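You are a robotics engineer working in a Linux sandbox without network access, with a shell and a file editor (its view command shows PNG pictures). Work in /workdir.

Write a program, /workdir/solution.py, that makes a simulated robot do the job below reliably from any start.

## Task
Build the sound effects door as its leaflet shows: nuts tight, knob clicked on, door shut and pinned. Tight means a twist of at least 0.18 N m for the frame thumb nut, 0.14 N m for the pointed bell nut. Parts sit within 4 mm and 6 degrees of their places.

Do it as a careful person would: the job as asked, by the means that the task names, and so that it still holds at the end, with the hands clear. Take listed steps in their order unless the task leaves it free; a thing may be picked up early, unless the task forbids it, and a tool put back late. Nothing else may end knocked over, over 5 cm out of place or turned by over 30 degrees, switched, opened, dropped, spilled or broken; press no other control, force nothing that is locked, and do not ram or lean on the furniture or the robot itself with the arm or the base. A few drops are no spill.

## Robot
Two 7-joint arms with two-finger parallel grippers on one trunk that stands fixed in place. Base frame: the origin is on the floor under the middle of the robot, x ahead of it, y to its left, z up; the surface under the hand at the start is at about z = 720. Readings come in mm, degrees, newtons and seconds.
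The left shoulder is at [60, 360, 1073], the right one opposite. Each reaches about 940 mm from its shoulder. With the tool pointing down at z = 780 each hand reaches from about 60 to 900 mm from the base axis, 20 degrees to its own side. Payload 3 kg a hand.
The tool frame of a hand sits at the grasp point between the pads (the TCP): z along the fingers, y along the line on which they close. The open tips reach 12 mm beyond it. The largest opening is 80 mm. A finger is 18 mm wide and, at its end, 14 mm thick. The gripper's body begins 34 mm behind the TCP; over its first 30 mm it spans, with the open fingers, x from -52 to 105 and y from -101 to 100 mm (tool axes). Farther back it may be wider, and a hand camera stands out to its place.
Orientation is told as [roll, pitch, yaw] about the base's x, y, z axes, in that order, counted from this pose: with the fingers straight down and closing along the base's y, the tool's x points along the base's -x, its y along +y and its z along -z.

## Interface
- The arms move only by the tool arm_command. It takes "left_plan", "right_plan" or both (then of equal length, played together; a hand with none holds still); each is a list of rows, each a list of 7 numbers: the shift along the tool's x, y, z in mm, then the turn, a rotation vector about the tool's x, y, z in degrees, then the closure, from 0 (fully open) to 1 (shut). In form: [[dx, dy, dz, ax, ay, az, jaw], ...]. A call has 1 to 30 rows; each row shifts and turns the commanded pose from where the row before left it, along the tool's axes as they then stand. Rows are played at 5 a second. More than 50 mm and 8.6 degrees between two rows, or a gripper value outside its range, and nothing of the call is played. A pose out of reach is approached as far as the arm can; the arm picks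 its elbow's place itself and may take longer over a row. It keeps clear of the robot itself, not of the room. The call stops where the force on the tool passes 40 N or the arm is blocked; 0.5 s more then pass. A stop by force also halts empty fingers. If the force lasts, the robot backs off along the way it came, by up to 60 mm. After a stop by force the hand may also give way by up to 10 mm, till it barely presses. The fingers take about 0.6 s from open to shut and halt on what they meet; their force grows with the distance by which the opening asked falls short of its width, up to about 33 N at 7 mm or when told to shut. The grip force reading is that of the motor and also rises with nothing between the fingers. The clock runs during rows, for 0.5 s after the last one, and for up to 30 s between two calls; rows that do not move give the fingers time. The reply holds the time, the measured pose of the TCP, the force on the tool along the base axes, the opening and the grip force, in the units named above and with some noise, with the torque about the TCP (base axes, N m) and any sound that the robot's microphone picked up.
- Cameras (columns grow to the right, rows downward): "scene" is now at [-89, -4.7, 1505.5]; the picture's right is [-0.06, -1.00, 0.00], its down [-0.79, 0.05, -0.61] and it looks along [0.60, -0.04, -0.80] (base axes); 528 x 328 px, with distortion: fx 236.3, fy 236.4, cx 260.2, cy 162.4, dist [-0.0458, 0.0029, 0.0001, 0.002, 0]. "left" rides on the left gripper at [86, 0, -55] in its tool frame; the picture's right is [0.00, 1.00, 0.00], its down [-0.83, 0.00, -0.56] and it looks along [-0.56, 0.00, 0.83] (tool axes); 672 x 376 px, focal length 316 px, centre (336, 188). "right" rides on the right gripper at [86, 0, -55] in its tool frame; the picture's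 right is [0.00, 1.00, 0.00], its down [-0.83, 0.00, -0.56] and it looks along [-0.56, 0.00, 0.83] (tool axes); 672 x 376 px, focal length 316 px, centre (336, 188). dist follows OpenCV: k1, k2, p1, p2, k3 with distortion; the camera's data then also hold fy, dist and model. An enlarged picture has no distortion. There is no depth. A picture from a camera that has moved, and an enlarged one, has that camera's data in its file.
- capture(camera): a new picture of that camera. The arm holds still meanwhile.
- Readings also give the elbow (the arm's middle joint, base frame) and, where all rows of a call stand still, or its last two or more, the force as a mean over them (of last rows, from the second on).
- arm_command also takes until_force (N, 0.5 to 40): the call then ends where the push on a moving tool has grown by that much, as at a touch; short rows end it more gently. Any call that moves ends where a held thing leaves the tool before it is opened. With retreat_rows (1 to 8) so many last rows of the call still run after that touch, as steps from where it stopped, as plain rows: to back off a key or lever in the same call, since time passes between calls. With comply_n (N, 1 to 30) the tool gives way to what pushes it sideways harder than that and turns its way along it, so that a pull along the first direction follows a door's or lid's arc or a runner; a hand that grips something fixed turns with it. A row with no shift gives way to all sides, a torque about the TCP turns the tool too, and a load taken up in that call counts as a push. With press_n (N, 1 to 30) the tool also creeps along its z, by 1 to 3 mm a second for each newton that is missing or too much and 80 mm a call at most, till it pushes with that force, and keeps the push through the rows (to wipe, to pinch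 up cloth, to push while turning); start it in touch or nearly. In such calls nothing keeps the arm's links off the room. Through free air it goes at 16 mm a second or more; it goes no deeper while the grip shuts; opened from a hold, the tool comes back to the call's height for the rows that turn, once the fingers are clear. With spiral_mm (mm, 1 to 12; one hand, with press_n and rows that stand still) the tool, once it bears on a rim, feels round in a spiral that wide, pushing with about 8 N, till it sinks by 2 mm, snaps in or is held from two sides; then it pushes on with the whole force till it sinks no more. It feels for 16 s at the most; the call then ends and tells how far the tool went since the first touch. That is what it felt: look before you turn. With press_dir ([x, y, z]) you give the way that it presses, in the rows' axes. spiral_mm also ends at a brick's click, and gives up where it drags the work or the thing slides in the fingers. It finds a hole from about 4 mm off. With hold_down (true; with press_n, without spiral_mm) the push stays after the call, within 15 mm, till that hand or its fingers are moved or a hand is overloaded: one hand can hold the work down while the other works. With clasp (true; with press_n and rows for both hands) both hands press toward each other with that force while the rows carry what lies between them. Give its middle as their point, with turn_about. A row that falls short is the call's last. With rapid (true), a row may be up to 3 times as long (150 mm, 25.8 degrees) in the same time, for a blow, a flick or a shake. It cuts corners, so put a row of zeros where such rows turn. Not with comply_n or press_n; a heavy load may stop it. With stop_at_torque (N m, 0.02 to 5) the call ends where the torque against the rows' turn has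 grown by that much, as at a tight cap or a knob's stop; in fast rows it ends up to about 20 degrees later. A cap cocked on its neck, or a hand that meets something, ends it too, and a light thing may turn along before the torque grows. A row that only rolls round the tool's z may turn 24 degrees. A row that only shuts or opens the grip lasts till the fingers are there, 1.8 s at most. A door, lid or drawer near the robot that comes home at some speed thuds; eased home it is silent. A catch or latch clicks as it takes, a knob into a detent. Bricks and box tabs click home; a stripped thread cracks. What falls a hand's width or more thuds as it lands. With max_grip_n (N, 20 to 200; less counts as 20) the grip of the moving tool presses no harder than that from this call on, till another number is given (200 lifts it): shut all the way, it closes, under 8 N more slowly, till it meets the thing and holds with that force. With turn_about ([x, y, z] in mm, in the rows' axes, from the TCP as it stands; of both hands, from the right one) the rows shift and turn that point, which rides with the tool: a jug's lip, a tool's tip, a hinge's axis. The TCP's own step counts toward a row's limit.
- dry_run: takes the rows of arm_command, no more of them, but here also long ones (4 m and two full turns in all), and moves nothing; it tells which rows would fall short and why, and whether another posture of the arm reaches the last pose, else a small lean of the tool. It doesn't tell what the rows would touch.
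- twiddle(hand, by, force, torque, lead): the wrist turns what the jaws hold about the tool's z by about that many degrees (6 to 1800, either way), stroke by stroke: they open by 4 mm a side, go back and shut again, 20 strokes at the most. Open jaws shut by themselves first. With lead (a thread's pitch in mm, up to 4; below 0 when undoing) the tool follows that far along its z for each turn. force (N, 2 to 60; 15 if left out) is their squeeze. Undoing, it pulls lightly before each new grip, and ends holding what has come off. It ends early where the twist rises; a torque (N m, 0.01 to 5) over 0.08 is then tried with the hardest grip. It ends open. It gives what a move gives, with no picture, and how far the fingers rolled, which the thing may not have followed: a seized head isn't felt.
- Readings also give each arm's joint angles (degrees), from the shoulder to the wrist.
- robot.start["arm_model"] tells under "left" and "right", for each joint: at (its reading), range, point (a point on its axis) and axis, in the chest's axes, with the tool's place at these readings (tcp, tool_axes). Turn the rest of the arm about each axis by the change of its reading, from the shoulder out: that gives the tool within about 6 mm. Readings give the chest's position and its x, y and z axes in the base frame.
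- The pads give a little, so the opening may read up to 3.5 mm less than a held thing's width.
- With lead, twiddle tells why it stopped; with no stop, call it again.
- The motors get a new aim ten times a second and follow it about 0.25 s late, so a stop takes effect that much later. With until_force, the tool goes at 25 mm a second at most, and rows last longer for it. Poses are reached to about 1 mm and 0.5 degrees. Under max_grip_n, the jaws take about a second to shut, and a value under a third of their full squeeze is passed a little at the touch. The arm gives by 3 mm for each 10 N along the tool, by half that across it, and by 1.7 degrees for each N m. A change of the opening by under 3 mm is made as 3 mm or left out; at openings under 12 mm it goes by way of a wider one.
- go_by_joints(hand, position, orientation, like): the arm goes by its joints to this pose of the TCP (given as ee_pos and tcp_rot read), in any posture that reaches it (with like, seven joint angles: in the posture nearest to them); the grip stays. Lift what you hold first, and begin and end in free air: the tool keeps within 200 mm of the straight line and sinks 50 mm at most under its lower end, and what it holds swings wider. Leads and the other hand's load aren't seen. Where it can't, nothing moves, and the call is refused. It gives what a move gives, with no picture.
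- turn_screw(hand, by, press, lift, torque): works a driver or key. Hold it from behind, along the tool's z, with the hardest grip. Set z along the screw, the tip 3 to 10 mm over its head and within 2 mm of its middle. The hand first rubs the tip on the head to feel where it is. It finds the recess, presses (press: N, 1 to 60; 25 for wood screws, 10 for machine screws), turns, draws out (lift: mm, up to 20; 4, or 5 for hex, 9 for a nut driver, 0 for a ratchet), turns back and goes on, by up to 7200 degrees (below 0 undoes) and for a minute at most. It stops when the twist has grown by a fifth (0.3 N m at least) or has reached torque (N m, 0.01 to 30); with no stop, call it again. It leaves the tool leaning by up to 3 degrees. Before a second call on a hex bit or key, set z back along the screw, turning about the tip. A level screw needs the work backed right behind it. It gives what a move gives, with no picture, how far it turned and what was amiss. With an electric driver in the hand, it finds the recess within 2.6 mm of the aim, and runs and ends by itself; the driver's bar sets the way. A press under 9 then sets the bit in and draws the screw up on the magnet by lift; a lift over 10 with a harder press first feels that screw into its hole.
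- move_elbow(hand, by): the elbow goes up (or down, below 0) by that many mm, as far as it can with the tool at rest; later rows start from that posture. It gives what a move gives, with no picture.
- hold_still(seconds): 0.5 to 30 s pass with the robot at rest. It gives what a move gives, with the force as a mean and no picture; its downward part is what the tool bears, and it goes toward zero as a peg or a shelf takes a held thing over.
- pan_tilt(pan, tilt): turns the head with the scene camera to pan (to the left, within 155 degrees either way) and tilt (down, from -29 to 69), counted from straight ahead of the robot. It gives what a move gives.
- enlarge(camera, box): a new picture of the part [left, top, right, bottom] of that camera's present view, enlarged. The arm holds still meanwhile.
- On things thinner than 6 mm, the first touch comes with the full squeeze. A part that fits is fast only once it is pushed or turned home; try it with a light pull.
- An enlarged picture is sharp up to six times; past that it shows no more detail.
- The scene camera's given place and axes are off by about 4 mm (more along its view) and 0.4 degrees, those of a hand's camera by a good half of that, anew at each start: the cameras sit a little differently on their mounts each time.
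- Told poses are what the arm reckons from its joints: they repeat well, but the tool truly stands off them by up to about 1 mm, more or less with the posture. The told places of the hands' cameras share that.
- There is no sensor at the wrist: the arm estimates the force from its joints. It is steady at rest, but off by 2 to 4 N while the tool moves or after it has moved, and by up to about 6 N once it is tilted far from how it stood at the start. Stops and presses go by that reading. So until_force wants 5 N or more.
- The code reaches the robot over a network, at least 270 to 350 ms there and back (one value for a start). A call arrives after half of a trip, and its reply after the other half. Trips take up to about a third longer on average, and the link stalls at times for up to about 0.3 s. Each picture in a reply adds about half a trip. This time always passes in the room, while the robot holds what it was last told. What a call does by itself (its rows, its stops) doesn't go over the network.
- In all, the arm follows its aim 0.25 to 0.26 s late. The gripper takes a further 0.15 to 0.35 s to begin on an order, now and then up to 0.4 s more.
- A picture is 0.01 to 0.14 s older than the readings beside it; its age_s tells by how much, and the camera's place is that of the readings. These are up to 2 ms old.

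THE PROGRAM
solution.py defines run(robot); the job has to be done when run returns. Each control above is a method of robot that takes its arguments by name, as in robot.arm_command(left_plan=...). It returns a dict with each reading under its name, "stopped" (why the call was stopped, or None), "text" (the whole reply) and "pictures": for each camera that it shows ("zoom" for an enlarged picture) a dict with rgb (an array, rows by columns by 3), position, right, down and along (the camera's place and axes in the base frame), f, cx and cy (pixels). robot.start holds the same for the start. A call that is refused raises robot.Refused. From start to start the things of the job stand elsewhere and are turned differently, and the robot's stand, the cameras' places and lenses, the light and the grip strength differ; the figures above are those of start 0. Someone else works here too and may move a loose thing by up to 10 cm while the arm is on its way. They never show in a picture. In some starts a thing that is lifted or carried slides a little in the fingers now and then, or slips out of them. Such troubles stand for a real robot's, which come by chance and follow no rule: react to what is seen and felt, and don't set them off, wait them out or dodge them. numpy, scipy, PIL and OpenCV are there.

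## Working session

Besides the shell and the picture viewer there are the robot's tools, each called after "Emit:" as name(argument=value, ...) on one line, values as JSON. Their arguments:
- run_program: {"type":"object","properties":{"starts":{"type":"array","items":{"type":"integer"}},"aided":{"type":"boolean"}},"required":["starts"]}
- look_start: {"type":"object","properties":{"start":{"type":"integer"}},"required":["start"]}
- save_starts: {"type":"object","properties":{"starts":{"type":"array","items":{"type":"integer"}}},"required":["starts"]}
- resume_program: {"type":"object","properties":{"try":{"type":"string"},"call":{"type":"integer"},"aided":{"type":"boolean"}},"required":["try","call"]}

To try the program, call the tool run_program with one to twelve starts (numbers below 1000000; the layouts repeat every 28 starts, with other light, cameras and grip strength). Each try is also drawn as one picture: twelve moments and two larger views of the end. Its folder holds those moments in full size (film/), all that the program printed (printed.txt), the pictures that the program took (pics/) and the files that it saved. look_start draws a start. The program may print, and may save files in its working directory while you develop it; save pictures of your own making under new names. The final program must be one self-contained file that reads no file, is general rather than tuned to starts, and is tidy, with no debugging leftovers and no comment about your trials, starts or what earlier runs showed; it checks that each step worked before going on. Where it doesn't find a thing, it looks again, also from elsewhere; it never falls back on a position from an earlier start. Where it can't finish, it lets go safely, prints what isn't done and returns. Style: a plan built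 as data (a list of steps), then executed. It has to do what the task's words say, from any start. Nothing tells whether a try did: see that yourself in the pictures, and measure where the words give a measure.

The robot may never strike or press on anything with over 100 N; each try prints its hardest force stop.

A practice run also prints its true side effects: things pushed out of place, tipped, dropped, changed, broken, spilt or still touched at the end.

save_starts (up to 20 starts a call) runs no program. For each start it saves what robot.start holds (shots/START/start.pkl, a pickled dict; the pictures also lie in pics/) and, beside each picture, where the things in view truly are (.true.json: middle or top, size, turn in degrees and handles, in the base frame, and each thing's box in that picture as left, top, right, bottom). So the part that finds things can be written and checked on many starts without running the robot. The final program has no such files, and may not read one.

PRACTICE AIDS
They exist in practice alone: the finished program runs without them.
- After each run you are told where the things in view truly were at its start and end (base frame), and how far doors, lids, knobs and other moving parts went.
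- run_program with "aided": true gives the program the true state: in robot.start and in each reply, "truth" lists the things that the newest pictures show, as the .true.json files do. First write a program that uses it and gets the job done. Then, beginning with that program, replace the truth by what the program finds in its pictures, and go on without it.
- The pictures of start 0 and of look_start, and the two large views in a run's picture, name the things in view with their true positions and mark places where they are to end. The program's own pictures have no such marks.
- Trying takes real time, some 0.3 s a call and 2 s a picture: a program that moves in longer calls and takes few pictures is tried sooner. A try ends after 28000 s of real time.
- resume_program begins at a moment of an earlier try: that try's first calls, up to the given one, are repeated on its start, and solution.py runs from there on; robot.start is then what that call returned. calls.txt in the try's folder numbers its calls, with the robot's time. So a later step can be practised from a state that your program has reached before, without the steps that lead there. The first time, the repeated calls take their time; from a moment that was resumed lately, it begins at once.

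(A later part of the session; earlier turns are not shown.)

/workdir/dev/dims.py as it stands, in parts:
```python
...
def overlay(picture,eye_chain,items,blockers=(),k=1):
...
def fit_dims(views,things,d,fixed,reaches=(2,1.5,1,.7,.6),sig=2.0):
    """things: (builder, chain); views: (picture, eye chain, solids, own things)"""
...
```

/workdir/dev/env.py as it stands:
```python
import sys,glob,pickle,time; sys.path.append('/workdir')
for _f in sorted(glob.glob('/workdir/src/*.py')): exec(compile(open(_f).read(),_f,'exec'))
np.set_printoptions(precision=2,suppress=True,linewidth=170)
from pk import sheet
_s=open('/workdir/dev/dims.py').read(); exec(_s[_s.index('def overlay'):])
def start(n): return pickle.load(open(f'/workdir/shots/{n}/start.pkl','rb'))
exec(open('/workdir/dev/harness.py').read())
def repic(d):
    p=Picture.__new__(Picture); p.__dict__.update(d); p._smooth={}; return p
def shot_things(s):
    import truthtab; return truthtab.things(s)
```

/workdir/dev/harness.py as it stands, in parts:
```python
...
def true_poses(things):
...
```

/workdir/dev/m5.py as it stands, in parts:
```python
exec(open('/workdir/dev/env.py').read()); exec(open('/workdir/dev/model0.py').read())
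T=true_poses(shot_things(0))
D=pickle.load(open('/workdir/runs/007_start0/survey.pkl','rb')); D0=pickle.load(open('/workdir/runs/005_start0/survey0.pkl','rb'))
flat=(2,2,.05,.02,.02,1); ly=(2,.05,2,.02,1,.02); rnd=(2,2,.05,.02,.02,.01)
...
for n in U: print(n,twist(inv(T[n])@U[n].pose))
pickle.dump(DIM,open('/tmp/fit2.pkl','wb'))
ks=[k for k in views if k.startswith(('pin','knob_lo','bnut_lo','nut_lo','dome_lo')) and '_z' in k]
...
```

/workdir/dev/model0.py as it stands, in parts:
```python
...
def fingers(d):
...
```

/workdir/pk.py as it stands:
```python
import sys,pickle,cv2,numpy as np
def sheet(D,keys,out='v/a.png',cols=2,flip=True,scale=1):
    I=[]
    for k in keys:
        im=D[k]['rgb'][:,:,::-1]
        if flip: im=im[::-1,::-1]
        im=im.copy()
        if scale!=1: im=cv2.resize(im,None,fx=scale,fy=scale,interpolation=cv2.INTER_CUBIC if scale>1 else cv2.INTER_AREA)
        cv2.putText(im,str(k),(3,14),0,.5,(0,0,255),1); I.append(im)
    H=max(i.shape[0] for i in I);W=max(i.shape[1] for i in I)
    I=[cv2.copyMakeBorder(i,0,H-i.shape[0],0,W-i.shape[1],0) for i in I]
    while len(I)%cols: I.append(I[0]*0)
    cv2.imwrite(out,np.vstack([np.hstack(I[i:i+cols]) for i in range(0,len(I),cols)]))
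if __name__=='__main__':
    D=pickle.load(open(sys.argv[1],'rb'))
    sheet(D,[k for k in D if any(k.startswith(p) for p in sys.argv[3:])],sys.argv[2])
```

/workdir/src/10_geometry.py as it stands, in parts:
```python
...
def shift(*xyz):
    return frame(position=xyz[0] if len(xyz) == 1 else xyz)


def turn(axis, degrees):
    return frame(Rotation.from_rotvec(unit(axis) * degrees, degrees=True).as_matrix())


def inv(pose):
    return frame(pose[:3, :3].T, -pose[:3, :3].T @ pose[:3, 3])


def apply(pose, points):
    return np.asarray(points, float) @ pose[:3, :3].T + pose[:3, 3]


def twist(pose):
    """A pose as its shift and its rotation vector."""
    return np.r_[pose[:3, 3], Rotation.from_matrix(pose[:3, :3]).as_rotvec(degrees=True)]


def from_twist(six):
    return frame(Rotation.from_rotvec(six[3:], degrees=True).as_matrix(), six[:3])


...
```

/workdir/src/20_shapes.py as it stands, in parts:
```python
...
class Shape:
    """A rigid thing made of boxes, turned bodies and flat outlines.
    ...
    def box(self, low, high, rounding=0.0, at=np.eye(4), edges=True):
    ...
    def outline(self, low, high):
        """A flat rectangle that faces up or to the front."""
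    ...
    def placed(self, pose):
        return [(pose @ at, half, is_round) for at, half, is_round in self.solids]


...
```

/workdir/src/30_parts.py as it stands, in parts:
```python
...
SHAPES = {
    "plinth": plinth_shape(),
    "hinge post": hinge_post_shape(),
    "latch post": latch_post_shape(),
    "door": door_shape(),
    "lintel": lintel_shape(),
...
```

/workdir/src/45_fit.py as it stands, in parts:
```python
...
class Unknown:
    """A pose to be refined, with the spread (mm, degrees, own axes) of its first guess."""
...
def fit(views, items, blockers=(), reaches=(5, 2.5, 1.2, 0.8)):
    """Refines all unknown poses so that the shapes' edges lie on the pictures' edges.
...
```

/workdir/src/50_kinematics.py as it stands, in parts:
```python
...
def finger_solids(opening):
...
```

```bash
cd /workdir && cut -c1-175 runs/008_start0/printed.txt | head -64
```

```text
 [0 0 0 0 0 0] 0 pos [0. 0. 0. 0. 0. 0.] err [0. 0. 0. 0. 0. 0.] F [-0.2 -0.3 -0.1] dt 0.90
 [0 0 0 0 0 0] 3 pos [0. 0. 0. 0. 0. 0.] err [0. 0. 0. 0. 0. 0.] F [0.2 0.1 0. ] dt 1.70
 [10.  0.  0.  0.  0.  0.] 0 pos [ 9.9  -0.08  0.42  0.    0.    0.  ] err [-0.1  -0.08  0.42  0.    0.    0.  ] F [ 1.9 -0.1 -2. ] dt 1.00
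 [0.3 0.  0.  0.  0.  0. ] 0 pos [ 9.8  -0.08  0.32  0.    0.    0.  ] err [-0.5  -0.08  0.32  0.    0.    0.  ] F [ 2.   0.  -1.8] dt 1.10
 [0.3 0.  0.  0.  0.  0. ] 0 pos [11.   -0.28  0.52  0.    0.    0.  ] err [ 0.4  -0.28  0.52  0.    0.    0.  ] F [ 2.  -0.1 -1.6] dt 1.00
 [0.3 0.  0.  0.  0.  0. ] 0 pos [10.9  -0.28  0.42  0.    0.    0.  ] err [-0.   -0.28  0.42  0.    0.    0.  ] F [ 2.2  0.  -1.3] dt 1.10
 [-0.3 -0.  -0.  -0.  -0.  -0. ] 0 pos [10.9  -0.28  0.42  0.    0.    0.  ] err [ 0.3  -0.28  0.42  0.    0.    0.  ] F [ 1.8  0.  -1.7] dt 1.00
 [-0.3 -0.  -0.  -0.  -0.  -0. ] 0 pos [10.9  -0.28  0.42  0.    0.    0.  ] err [ 0.6  -0.28  0.42  0.    0.    0.  ] F [ 2.1 -0.1 -1.6] dt 1.00
 [-0.3 -0.  -0.  -0.  -0.  -0. ] 0 pos [ 9.9  -0.18  0.32 -0.    0.1   0.  ] err [-0.1  -0.18  0.32 -0.    0.1   0.  ] F [ 0.8 -0.4 -1.9] dt 1.10
 [-0.3 -0.  -0.  -0.  -0.  -0. ] 0 pos [ 9.9  -0.18  0.32  0.    0.    0.  ] err [ 0.2  -0.18  0.32  0.    0.    0.  ] F [ 1.  -0.3 -1.5] dt 1.10
 [-0.3 -0.  -0.  -0.  -0.  -0. ] 0 pos [ 9.9  -0.18  0.32  0.    0.    0.  ] err [ 0.5  -0.18  0.32  0.    0.    0.  ] F [ 1.  -0.3 -1.7] dt 1.00
 [-0.3 -0.  -0.  -0.  -0.  -0. ] 0 pos [ 9.   -0.18  0.32  0.    0.    0.  ] err [-0.1  -0.18  0.32  0.    0.    0.  ] F [ 0.7  0.2 -0.2] dt 1.10
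 [1. 0. 0. 0. 0. 0.] 0 pos [10.   -0.28  0.42  0.    0.    0.  ] err [-0.1  -0.28  0.42  0.    0.    0.  ] F [ 0.6  0.3 -0.1] dt 1.00
 [1. 0. 0. 0. 0. 0.] 0 pos [11.2   0.02  0.52  0.    0.    0.  ] err [0.1  0.02 0.52 0.   0.   0.  ] F [ 0.1  0.4 -0.6] dt 1.10
 [-2. -0. -0. -0. -0. -0.] 0 pos [ 9.1  -0.08  0.32  0.    0.    0.  ] err [-0.   -0.08  0.32  0.    0.    0.  ] F [-0.3 -0.1 -0.7] dt 1.00
 [-6. -0. -0. -0. -0. -0.] 0 pos [ 2.9   0.31 -0.09 -0.    0.1   0.  ] err [-0.2   0.31 -0.09 -0.    0.1   0.  ] F [-0.3  0.3 -0.8] dt 1.10
wait [0 0 0 0 0 0] 5 pos [3.   0.31 0.01 0.   0.   0.  ] err [-0.1   0.31  0.01  0.    0.    0.  ] F [-0.6  0.2 -0.9] dt 2.00
 [ 0. 10.  0.  0.  0.  0.] 0 pos [ 3.08  9.71  0.21  0.1  -0.   -0.  ] err [-0.02 -0.29  0.21  0.1  -0.   -0.  ] F [-0.5  1.3 -0.3] dt 1.10
 [0.  0.3 0.  0.  0.  0. ] 0 pos [3.18 9.91 0.31 0.   0.   0.  ] err [ 0.08 -0.39  0.31  0.    0.    0.  ] F [-0.5  1.8 -0.1] dt 1.00
 [0.  0.3 0.  0.  0.  0. ] 0 pos [ 3.18 10.81  0.21  0.    0.    0.  ] err [0.08 0.21 0.21 0.   0.   0.  ] F [-0.5  1.8  0. ] dt 1.00
 [0.  0.3 0.  0.  0.  0. ] 0 pos [ 3.18 10.71  0.21  0.    0.    0.  ] err [ 0.08 -0.19  0.21  0.    0.    0.  ] F [-0.6  1.8  0. ] dt 1.10
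 [-0.  -0.3 -0.  -0.  -0.  -0. ] 0 pos [ 3.18 10.81  0.21  0.    0.    0.  ] err [0.08 0.21 0.21 0.   0.   0.  ] F [-0.7  1.9 -0.1] dt 1.10
 [-0.  -0.3 -0.  -0.  -0.  -0. ] 0 pos [ 3.18 10.81  0.21  0.    0.    0.  ] err [0.08 0.51 0.21 0.   0.   0.  ] F [-0.5  1.6 -0.1] dt 1.00
 [-0.  -0.3 -0.  -0.  -0.  -0. ] 0 pos [3.38 9.81 0.11 0.   0.   0.  ] err [ 0.28 -0.19  0.11  0.    0.    0.  ] F [ 0.6  1.2 -1.4] dt 1.10
 [-0.  -0.3 -0.  -0.  -0.  -0. ] 0 pos [3.38 9.81 0.11 0.   0.   0.  ] err [0.28 0.11 0.11 0.   0.   0.  ] F [ 0.6  1.  -1.4] dt 1.00
 [-0.  -0.3 -0.  -0.  -0.  -0. ] 0 pos [3.38 9.81 0.11 0.   0.   0.  ] err [0.28 0.41 0.11 0.   0.   0.  ] F [ 0.6  1.  -1.5] dt 1.10
 [-0.  -0.3 -0.  -0.  -0.  -0. ] 0 pos [3.38 9.81 0.11 0.   0.   0.  ] err [0.28 0.71 0.11 0.   0.   0.  ] F [ 0.7  1.  -1.7] dt 1.00
 [0. 1. 0. 0. 0. 0.] 0 pos [3.38 9.81 0.11 0.   0.   0.  ] err [ 0.28 -0.29  0.11  0.    0.    0.  ] F [ 0.5  1.1 -1.6] dt 1.10
 [0. 1. 0. 0. 0. 0.] 0 pos [ 3.08 11.11  0.11  0.    0.    0.  ] err [-0.02  0.01  0.11  0.    0.    0.  ] F [ 0.7 -0.1 -0.8] dt 1.00
 [-0. -2. -0. -0. -0. -0.] 0 pos [3.38 8.91 0.01 0.   0.   0.  ] err [ 0.28 -0.19  0.01  0.    0.    0.  ] F [0.  0.1 0.2] dt 1.10
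 [-0. -6. -0. -0. -0. -0.] 0 pos [ 3.59  3.31  0.31 -0.   -0.    0.1 ] err [ 0.49  0.21  0.31 -0.   -0.    0.1 ] F [-0.4  1.3  0. ] dt 1.00
wait [0 0 0 0 0 0] 5 pos [3.59 3.31 0.31 0.   0.   0.  ] err [0.49 0.21 0.31 0.   0.   0.  ] F [-0.3  1.1  0. ] dt 2.10
 [ 0.  0. 10.  0.  0.  0.] 0 pos [ 3.58  3.31 10.21  0.    0.    0.  ] err [0.48 0.21 0.21 0.   0.   0.  ] F [ 0.2  1.2 -0.8] dt 1.00
 [0.  0.  0.3 0.  0.  0. ] 0 pos [ 3.68  3.31 10.11  0.    0.    0.  ] err [ 0.58  0.21 -0.19  0.    0.    0.  ] F [ 0.2  1.3 -0.6] dt 1.10
 [0.  0.  0.3 0.  0.  0. ] 0 pos [ 3.68  3.31 10.11  0.    0.    0.  ] err [ 0.58  0.21 -0.49  0.    0.    0.  ] F [ 0.4  1.  -0.6] dt 1.00
 [0.  0.  0.3 0.  0.  0. ] 0 pos [ 3.78  3.11 11.21  0.    0.    0.  ] err [0.68 0.01 0.31 0.   0.   0.  ] F [0.8 1.2 0.2] dt 1.00
 [-0.  -0.  -0.3 -0.  -0.  -0. ] 0 pos [ 3.68  3.11 11.21  0.    0.    0.  ] err [0.58 0.01 0.61 0.   0.   0.  ] F [0.9 1.2 0. ] dt 1.10
 [-0.  -0.  -0.3 -0.  -0.  -0. ] 0 pos [ 3.68  3.01 10.11  0.    0.    0.  ] err [ 0.58 -0.09 -0.19  0.    0.    0.  ] F [0.2 1.2 0.2] dt 1.10
 [-0.  -0.  -0.3 -0.  -0.  -0. ] 0 pos [ 3.68  3.01 10.21  0.    0.    0.  ] err [ 0.58 -0.09  0.21  0.    0.    0.  ] F [0.2 1.2 0.1] dt 1.00
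 [-0.  -0.  -0.3 -0.  -0.  -0. ] 0 pos [ 3.68  3.01 10.21  0.    0.    0.  ] err [ 0.58 -0.09  0.51  0.    0.    0.  ] F [0.3 1.2 0.4] dt 1.00
 [-0.  -0.  -0.3 -0.  -0.  -0. ] 0 pos [3.68 3.11 9.21 0.   0.   0.  ] err [ 0.58  0.01 -0.19  0.    0.    0.  ] F [-0.8  1.2 -0.2] dt 1.10
 [-0.  -0.  -0.3 -0.  -0.  -0. ] 0 pos [3.68 3.11 9.21 0.   0.   0.  ] err [0.58 0.01 0.11 0.   0.   0.  ] F [-0.8  1.1 -0.2] dt 1.00
 [0. 0. 1. 0. 0. 0.] 0 pos [ 3.88  3.01 10.41  0.    0.    0.  ] err [ 0.78 -0.09  0.31  0.    0.    0.  ] F [-0.2  0.8 -0.2] dt 1.10
 [0. 0. 1. 0. 0. 0.] 0 pos [ 3.67  3.31 11.41  0.    0.    0.  ] err [0.57 0.21 0.31 0.   0.   0.  ] F [ 0.2  1.  -0.4] dt 1.00
 [-0. -0. -2. -0. -0. -0.] 0 pos [3.78 3.11 9.11 0.   0.   0.  ] err [0.68 0.01 0.01 0.   0.   0.  ] F [1.  0.9 0.3] dt 1.10
 [-0. -0. -6. -0. -0. -0.] 0 pos [ 3.29  3.31  2.91 -0.    0.1   0.  ] err [ 0.19  0.21 -0.19 -0.    0.1   0.  ] F [ 0.   0.9 -0.6] dt 1.00
wait [0 0 0 0 0 0] 5 pos [3.29 3.11 2.81 0.   0.   0.  ] err [ 0.19  0.01 -0.29  0.    0.    0.  ] F [-0.1  0.5 -0.9] dt 2.10
 [0. 0. 0. 2. 0. 0.] 0 pos [ 3.19  3.51  2.71  2.    0.1  -0.  ] err [ 0.09  0.39 -0.41 -0.    0.1  -0.  ] F [ 0.4  0.2 -0.9] dt 1.00
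 [0.  0.  0.  0.2 0.  0. ] 0 pos [ 3.29  3.51  2.81  2.    0.2  -0.  ] err [ 0.19  0.39 -0.31 -0.2   0.2  -0.01] F [ 0.5  0.4 -1. ] dt 1.10
 [0.  0.  0.  0.2 0.  0. ] 0 pos [ 3.19  3.71  2.81  2.5   0.2  -0.  ] err [ 0.09  0.59 -0.32  0.1   0.2  -0.01] F [ 0.9  0.4 -1.1] dt 1.00
 [-0.  -0.  -0.  -0.2 -0.  -0. ] 0 pos [ 3.29  3.61  2.81  2.5   0.2  -0.  ] err [ 0.19  0.49 -0.31  0.3   0.2  -0.01] F [ 0.8  0.5 -0.9] dt 1.10
 [-0.  -0.  -0.  -0.2 -0.  -0. ] 0 pos [3.29 3.41 2.81 2.   0.2  0.1 ] err [ 0.19  0.3  -0.3  -0.    0.2   0.09] F [ 0.8  0.3 -0.8] dt 1.10
 [-0.  -0.  -0.  -0.2 -0.  -0. ] 0 pos [ 3.29  3.51  2.81  2.    0.2  -0.  ] err [ 0.19  0.4  -0.31  0.2   0.2  -0.01] F [ 0.5  0.  -1.1] dt 1.00
 [-0.  -0.  -0.  -0.2 -0.  -0. ] 0 pos [3.29 3.31 2.81 1.5  0.1  0.1 ] err [ 0.19  0.2  -0.3  -0.1   0.1   0.1 ] F [ 0.4  1.  -1.4] dt 1.10
 [-0.  -0.  -0.  -1.6 -0.  -0. ] 0 pos [ 3.39  3.21  2.91 -0.    0.1   0.  ] err [ 0.29  0.11 -0.19  0.    0.1   0.  ] F [ 0.4  1.6 -1.7] dt 1.00
 [0. 0. 0. 0. 2. 0.] 0 pos [ 3.09  3.01  2.71 -0.1   1.9   0.  ] err [ 0.   -0.09 -0.39 -0.1  -0.1  -0.  ] F [ 1.2  0.3 -0.9] dt 1.10
 [0.  0.  0.  0.  0.2 0. ] 0 pos [ 3.19  3.01  2.71 -0.1   2.4   0.  ] err [ 0.11 -0.09 -0.39 -0.1   0.2   0.  ] F [ 1.   0.6 -0.3] dt 1.00
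 [0.  0.  0.  0.  0.2 0. ] 0 pos [ 2.99  3.01  2.71 -0.1   2.4   0.  ] err [-0.09 -0.09 -0.4  -0.1   0.    0.  ] F [ 1.1  0.5 -0.1] dt 1.10
 [-0.  -0.  -0.  -0.  -0.2 -0. ] 0 pos [ 2.99  3.01  2.71 -0.1   2.3   0.  ] err [-0.09 -0.09 -0.4  -0.1   0.1   0.  ] F [ 1.1  0.5 -0.2] dt 1.00
 [-0.  -0.  -0.  -0.  -0.2 -0. ] 0 pos [ 2.99  3.01  2.71 -0.1   2.4   0.  ] err [-0.1  -0.09 -0.4  -0.1   0.4   0.  ] F [ 1.1  0.5 -0.3] dt 1.10
 [-0.  -0.  -0.  -0.  -0.2 -0. ] 0 pos [ 3.09  2.91  2.71 -0.1   1.8   0.1 ] err [ 0.   -0.19 -0.39 -0.1  -0.    0.1 ] F [0.8 1.  0.3] dt 1.00
 [-0.  -0.  -0.  -0.  -0.2 -0. ] 0 pos [ 3.09  2.91  2.71 -0.1   1.8   0.  ] err [ 0.   -0.19 -0.39 -0.1   0.2   0.  ] F [0.8 1.2 0. ] dt 1.10
 [-0.  -0.  -0.  -0.  -1.6 -0. ] 0 pos [ 3.49  3.01  2.91 -0.    0.1   0.1 ] err [ 0.39 -0.09 -0.19 -0.    0.1   0.1 ] F [1.6 0.9 0.9] dt 1.00
 [0. 0. 0. 0. 0. 2.] 0 pos [ 3.49  2.91  2.91 -0.01  0.1   2.3 ] err [ 0.38 -0.21 -0.19 -0.    0.1   0.3 ] F [ 1.2 -0.1 -1.1] dt 1.10
```

```bash
cd /workdir && cat > /tmp/l1.py <<'E'
exec(open('/workdir/dev/env.py').read())
T=true_poses(shot_things(0))
D=pickle.load(open('/workdir/runs/007_start0/survey.pkl','rb'))
pics={k:repic(d['pic']) for k,d in D.items()}
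ks=['leaf','door_r','door_l','leftpl5','door_b','rightpl5']
its=[(SHAPES['leaflet'],[T['leaflet']])]
sheet({k:overlay(pics[k],[pics[k].told],its) for k in ks},ks)
E
python3 /tmp/l1.py; sed -n '/def overlay/,/def dim_slopes/p' dev/dims.py
```

```text
def overlay(picture,eye_chain,items,blockers=(),k=1):
    im=cv2.resize(picture.rgb,None,fx=k,fy=k,interpolation=cv2.INTER_CUBIC)
    solids=list(blockers)+[s for sh,ch in items for s in sh.placed(chain_pose(ch))]
    for sh,ch in items:
        m=Match(picture,eye_chain,sh,ch,solids,1.0)
        if not len(m.points): continue
        ok=np.any((np.abs(m.misses()[0])<max(1,.35/m.mm))&(m.trust>.3),axis=1)
        for p,o in zip(m.origins,ok):
            x,y=np.round((p+.5)*k-.5).astype(int); im[y,x]=(0,255,255) if o else (255,0,0); im[y-1,x]=im[y,x]; im[y,x-1]=im[y,x]
    return dict(rgb=im)
from scipy.spatial import cKDTree
def dim_slopes(match,build,d,names):
```

View /workdir/v/a.png

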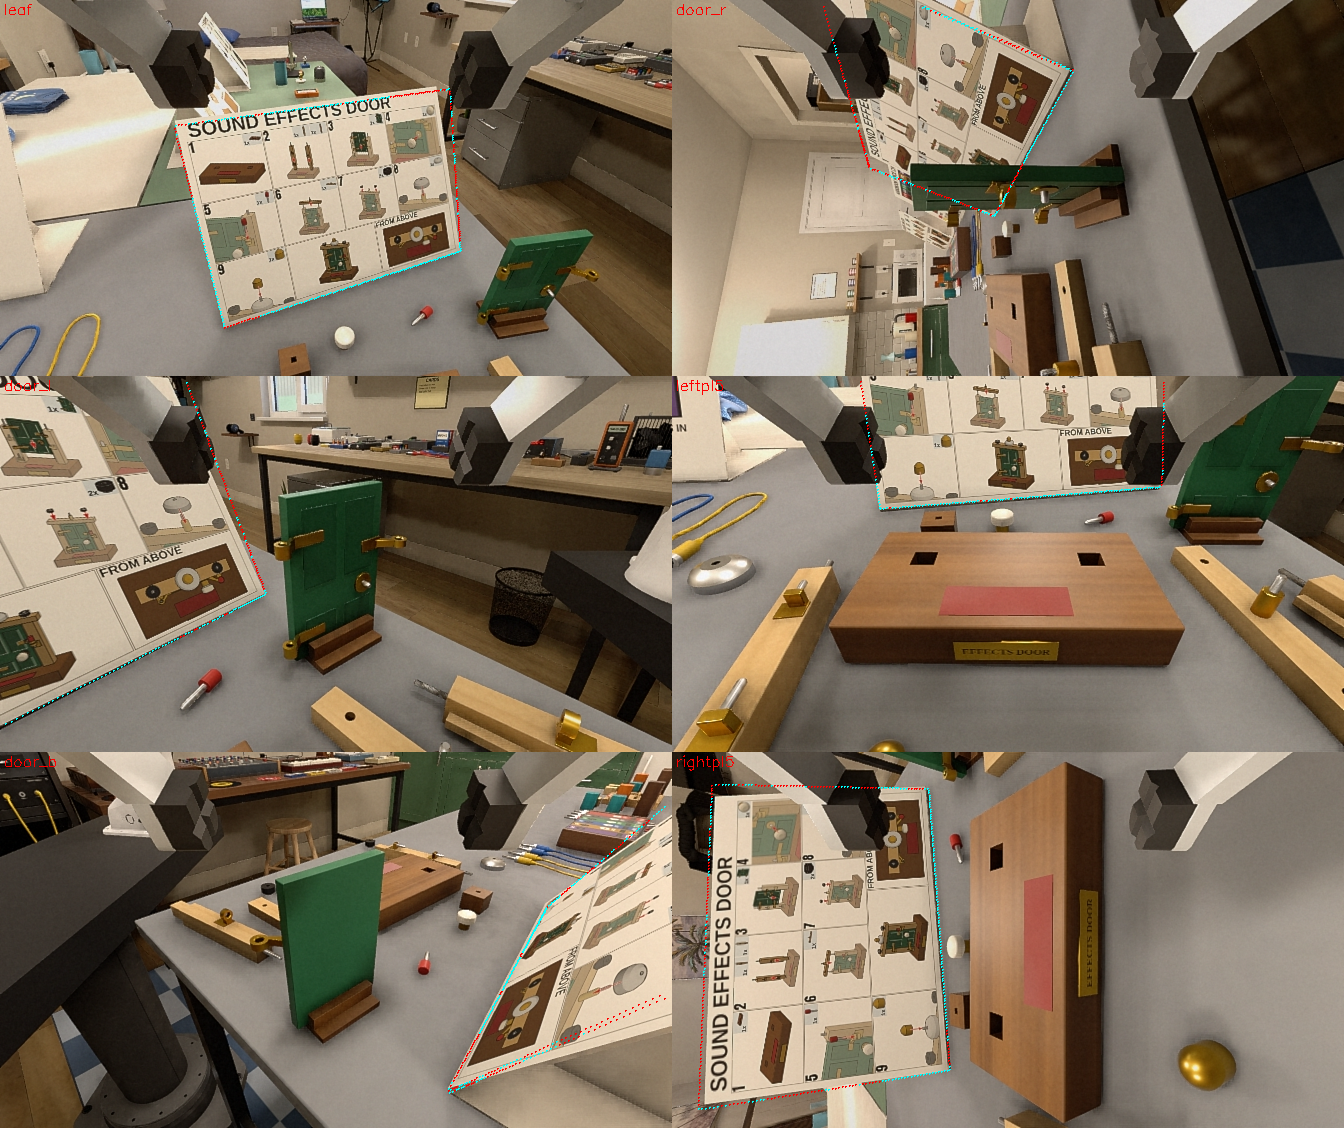

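```bash
cd /workdir && cat > /tmp/l2.py <<'E'
exec(open('/workdir/dev/env.py').read()); exec(open('/workdir/dev/model0.py').read())
DIM=pickle.load(open('/tmp/fit2.pkl','rb'))
T=true_poses(shot_things(0))
D=pickle.load(open('/workdir/runs/007_start0/survey.pkl','rb'))
pics={k:repic(d['pic']) for k,d in D.items()}
LENS=shift(85.63,0,-54.55)@turn(Y,-34.1)@turn(Z,90)
M={'left':from_twist(np.array([-1.32,2.87,-2.44,-.07,-.03,-.04])),'right':from_twist(np.array([.84,.71,.06,.17,-.12,.13]))}
ks=['leaf','door_r','door_l','leftpl5','door_b','rightpl5']
def leaf(d):
    at=shift(0,d['y0'],0)@turn(X,-d['a']/5)
    s=Shape().box((-d['w'],0,0),(d['w'],2,d['h']),at=at)
    p=Shape().outline((d['x0'],0,d['z0']),(d['x1'],0,d['z1'])); e=p.edges; e[:,:3]=apply(at,e[:,:3])
    for i in(3,6,9): e[:,i:i+3]=e[:,i:i+3]@at[:3,:3].T
    s.edges=np.vstack([s.edges,e]); return s
d=dict(y0=-96.5,a=140.,w=210.,h=298.,x0=80.,x1=195.,z0=14.,z1=75.)
U=Unknown(T['leaflet'],(1,1,.1,.02,.02,.5))
vs=[(pics[k],[pics[k].told,M[pics[k].camera]],[(pics[k].told@inv(LENS)@a,b+3,c) for a,b,c in finger_solids(80)]+SHAPES['door'].placed(T['door']),[]) for k in ks]
for i in range(3): d=fit_dims(vs,[(leaf,[U])],d,(),reaches=(10,6,4,2),sig=10)
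sheet({k:overlay(v[0],v[1],[(leaf(d),[U])],v[2]) for k,v in zip(ks,vs)},['leaf','rightpl5'])
F=fingers(DIM)
for h in M:
  for use in ([],[0],[4],[0,1],[0,2],[4,6],[0,1,2]):
    m=Unknown(np.eye(4),(3,3,3,.3,.3,.3)); P=Unknown(T['plinth'],(5,5,.7,.05,.05,2)); vs=[]
    for k in(0,1):
        p=pics[f'{h}pl0_z{k}']; t=p.told@inv(LENS); vs.append((p,[t,LENS,m],[(np.eye(4),np.ones(3)*0.1,False)],[(F,[t])]))
    fit(vs,[],reaches=(4,2.5,1.2,.6))
    a=twist(m.pose)
    for i in use:
        p=pics[f'{h}pl{i}']; t=p.told@inv(LENS); vs.append((p,[t,Unknown(np.eye(4),(.5,.5,.5,.05,.05,.05)),LENS,m],[(t@a_,b+3,c) for a_,b,c in finger_solids(80)],[(SHAPES['plinth'],[P])]))
    fit(vs,[],reaches=(4,2.5,1.2,.6))
    print(h,use,twist(inv(M[h])@m.pose),m.error)
E
python3 /tmp/l2.py
```

```text
y0=-94.28(±1.0)  a=143.88(±0.3)  w=210.22  h=300.28(±0.2)  x0=84.02(±0.3)  x1=189.34(±0.2)  z0=12.43  z1=80.92
y0=-94.19(±1.0)  a=143.81(±0.3)  w=210.21  h=300.27(±0.2)  x0=83.86(±0.3)  x1=189.35(±0.2)  z0=12.44  z1=80.94
y0=-94.17(±1.0)  a=143.80(±0.3)  w=210.22  h=300.27(±0.2)  x0=83.81(±0.3)  x1=189.41(±0.2)  z0=12.44  z1=80.93
left [] [ 0.22 -0.1   0.04 -0.04 -0.13 -0.04] [0.52 0.26 0.11 0.17 0.22 0.1 ]
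left [0] [ 0.33 -0.36  0.13 -0.21 -0.18 -0.03] [0.4  0.19 0.09 0.12 0.16 0.08]
left [4] [-0.    0.    0.01  0.03 -0.04 -0.08] [0.41 0.19 0.09 0.12 0.17 0.08]
left [0, 1] [-0.03 -0.07  0.03 -0.02 -0.03 -0.09] [0.23 0.12 0.07 0.07 0.09 0.06]
left [0, 2] [ 0.49 -0.14  0.04 -0.06 -0.25 -0.  ] [0.28 0.13 0.07 0.08 0.11 0.07]
left [4, 6] [-0.    0.04 -0.    0.05 -0.04 -0.08] [0.34 0.16 0.08 0.1  0.14 0.07]
left [0, 1, 2] [ 0.09 -0.04  0.02  0.   -0.08 -0.08] [0.21 0.1  0.07 0.06 0.08 0.06]
right [] [-0.31 -0.15  0.02 -0.09  0.12 -0.08] [0.46 0.26 0.12 0.16 0.2  0.08]
right [0] [ 0.22 -0.23  0.05 -0.14 -0.12 -0.  ] [0.35 0.18 0.09 0.11 0.15 0.07]
right [4] [-0.1  -0.09 -0.01 -0.05  0.03 -0.05] [0.31 0.23 0.11 0.14 0.13 0.06]
right [0, 1] [ 0.06 -0.17  0.02 -0.1  -0.04 -0.03] [0.25 0.15 0.08 0.09 0.11 0.05]
right [0, 2] [ 0.19 -0.18  0.03 -0.11 -0.1  -0.01] [0.26 0.13 0.07 0.08 0.1  0.06]
right [4, 6] [-0.09 -0.14  0.01 -0.09  0.02 -0.05] [0.26 0.2  0.1  0.13 0.11 0.06]
right [0, 1, 2] [ 0.07 -0.14  0.01 -0.08 -0.05 -0.02] [0.2  0.11 0.07 0.06 0.08 0.05]
```

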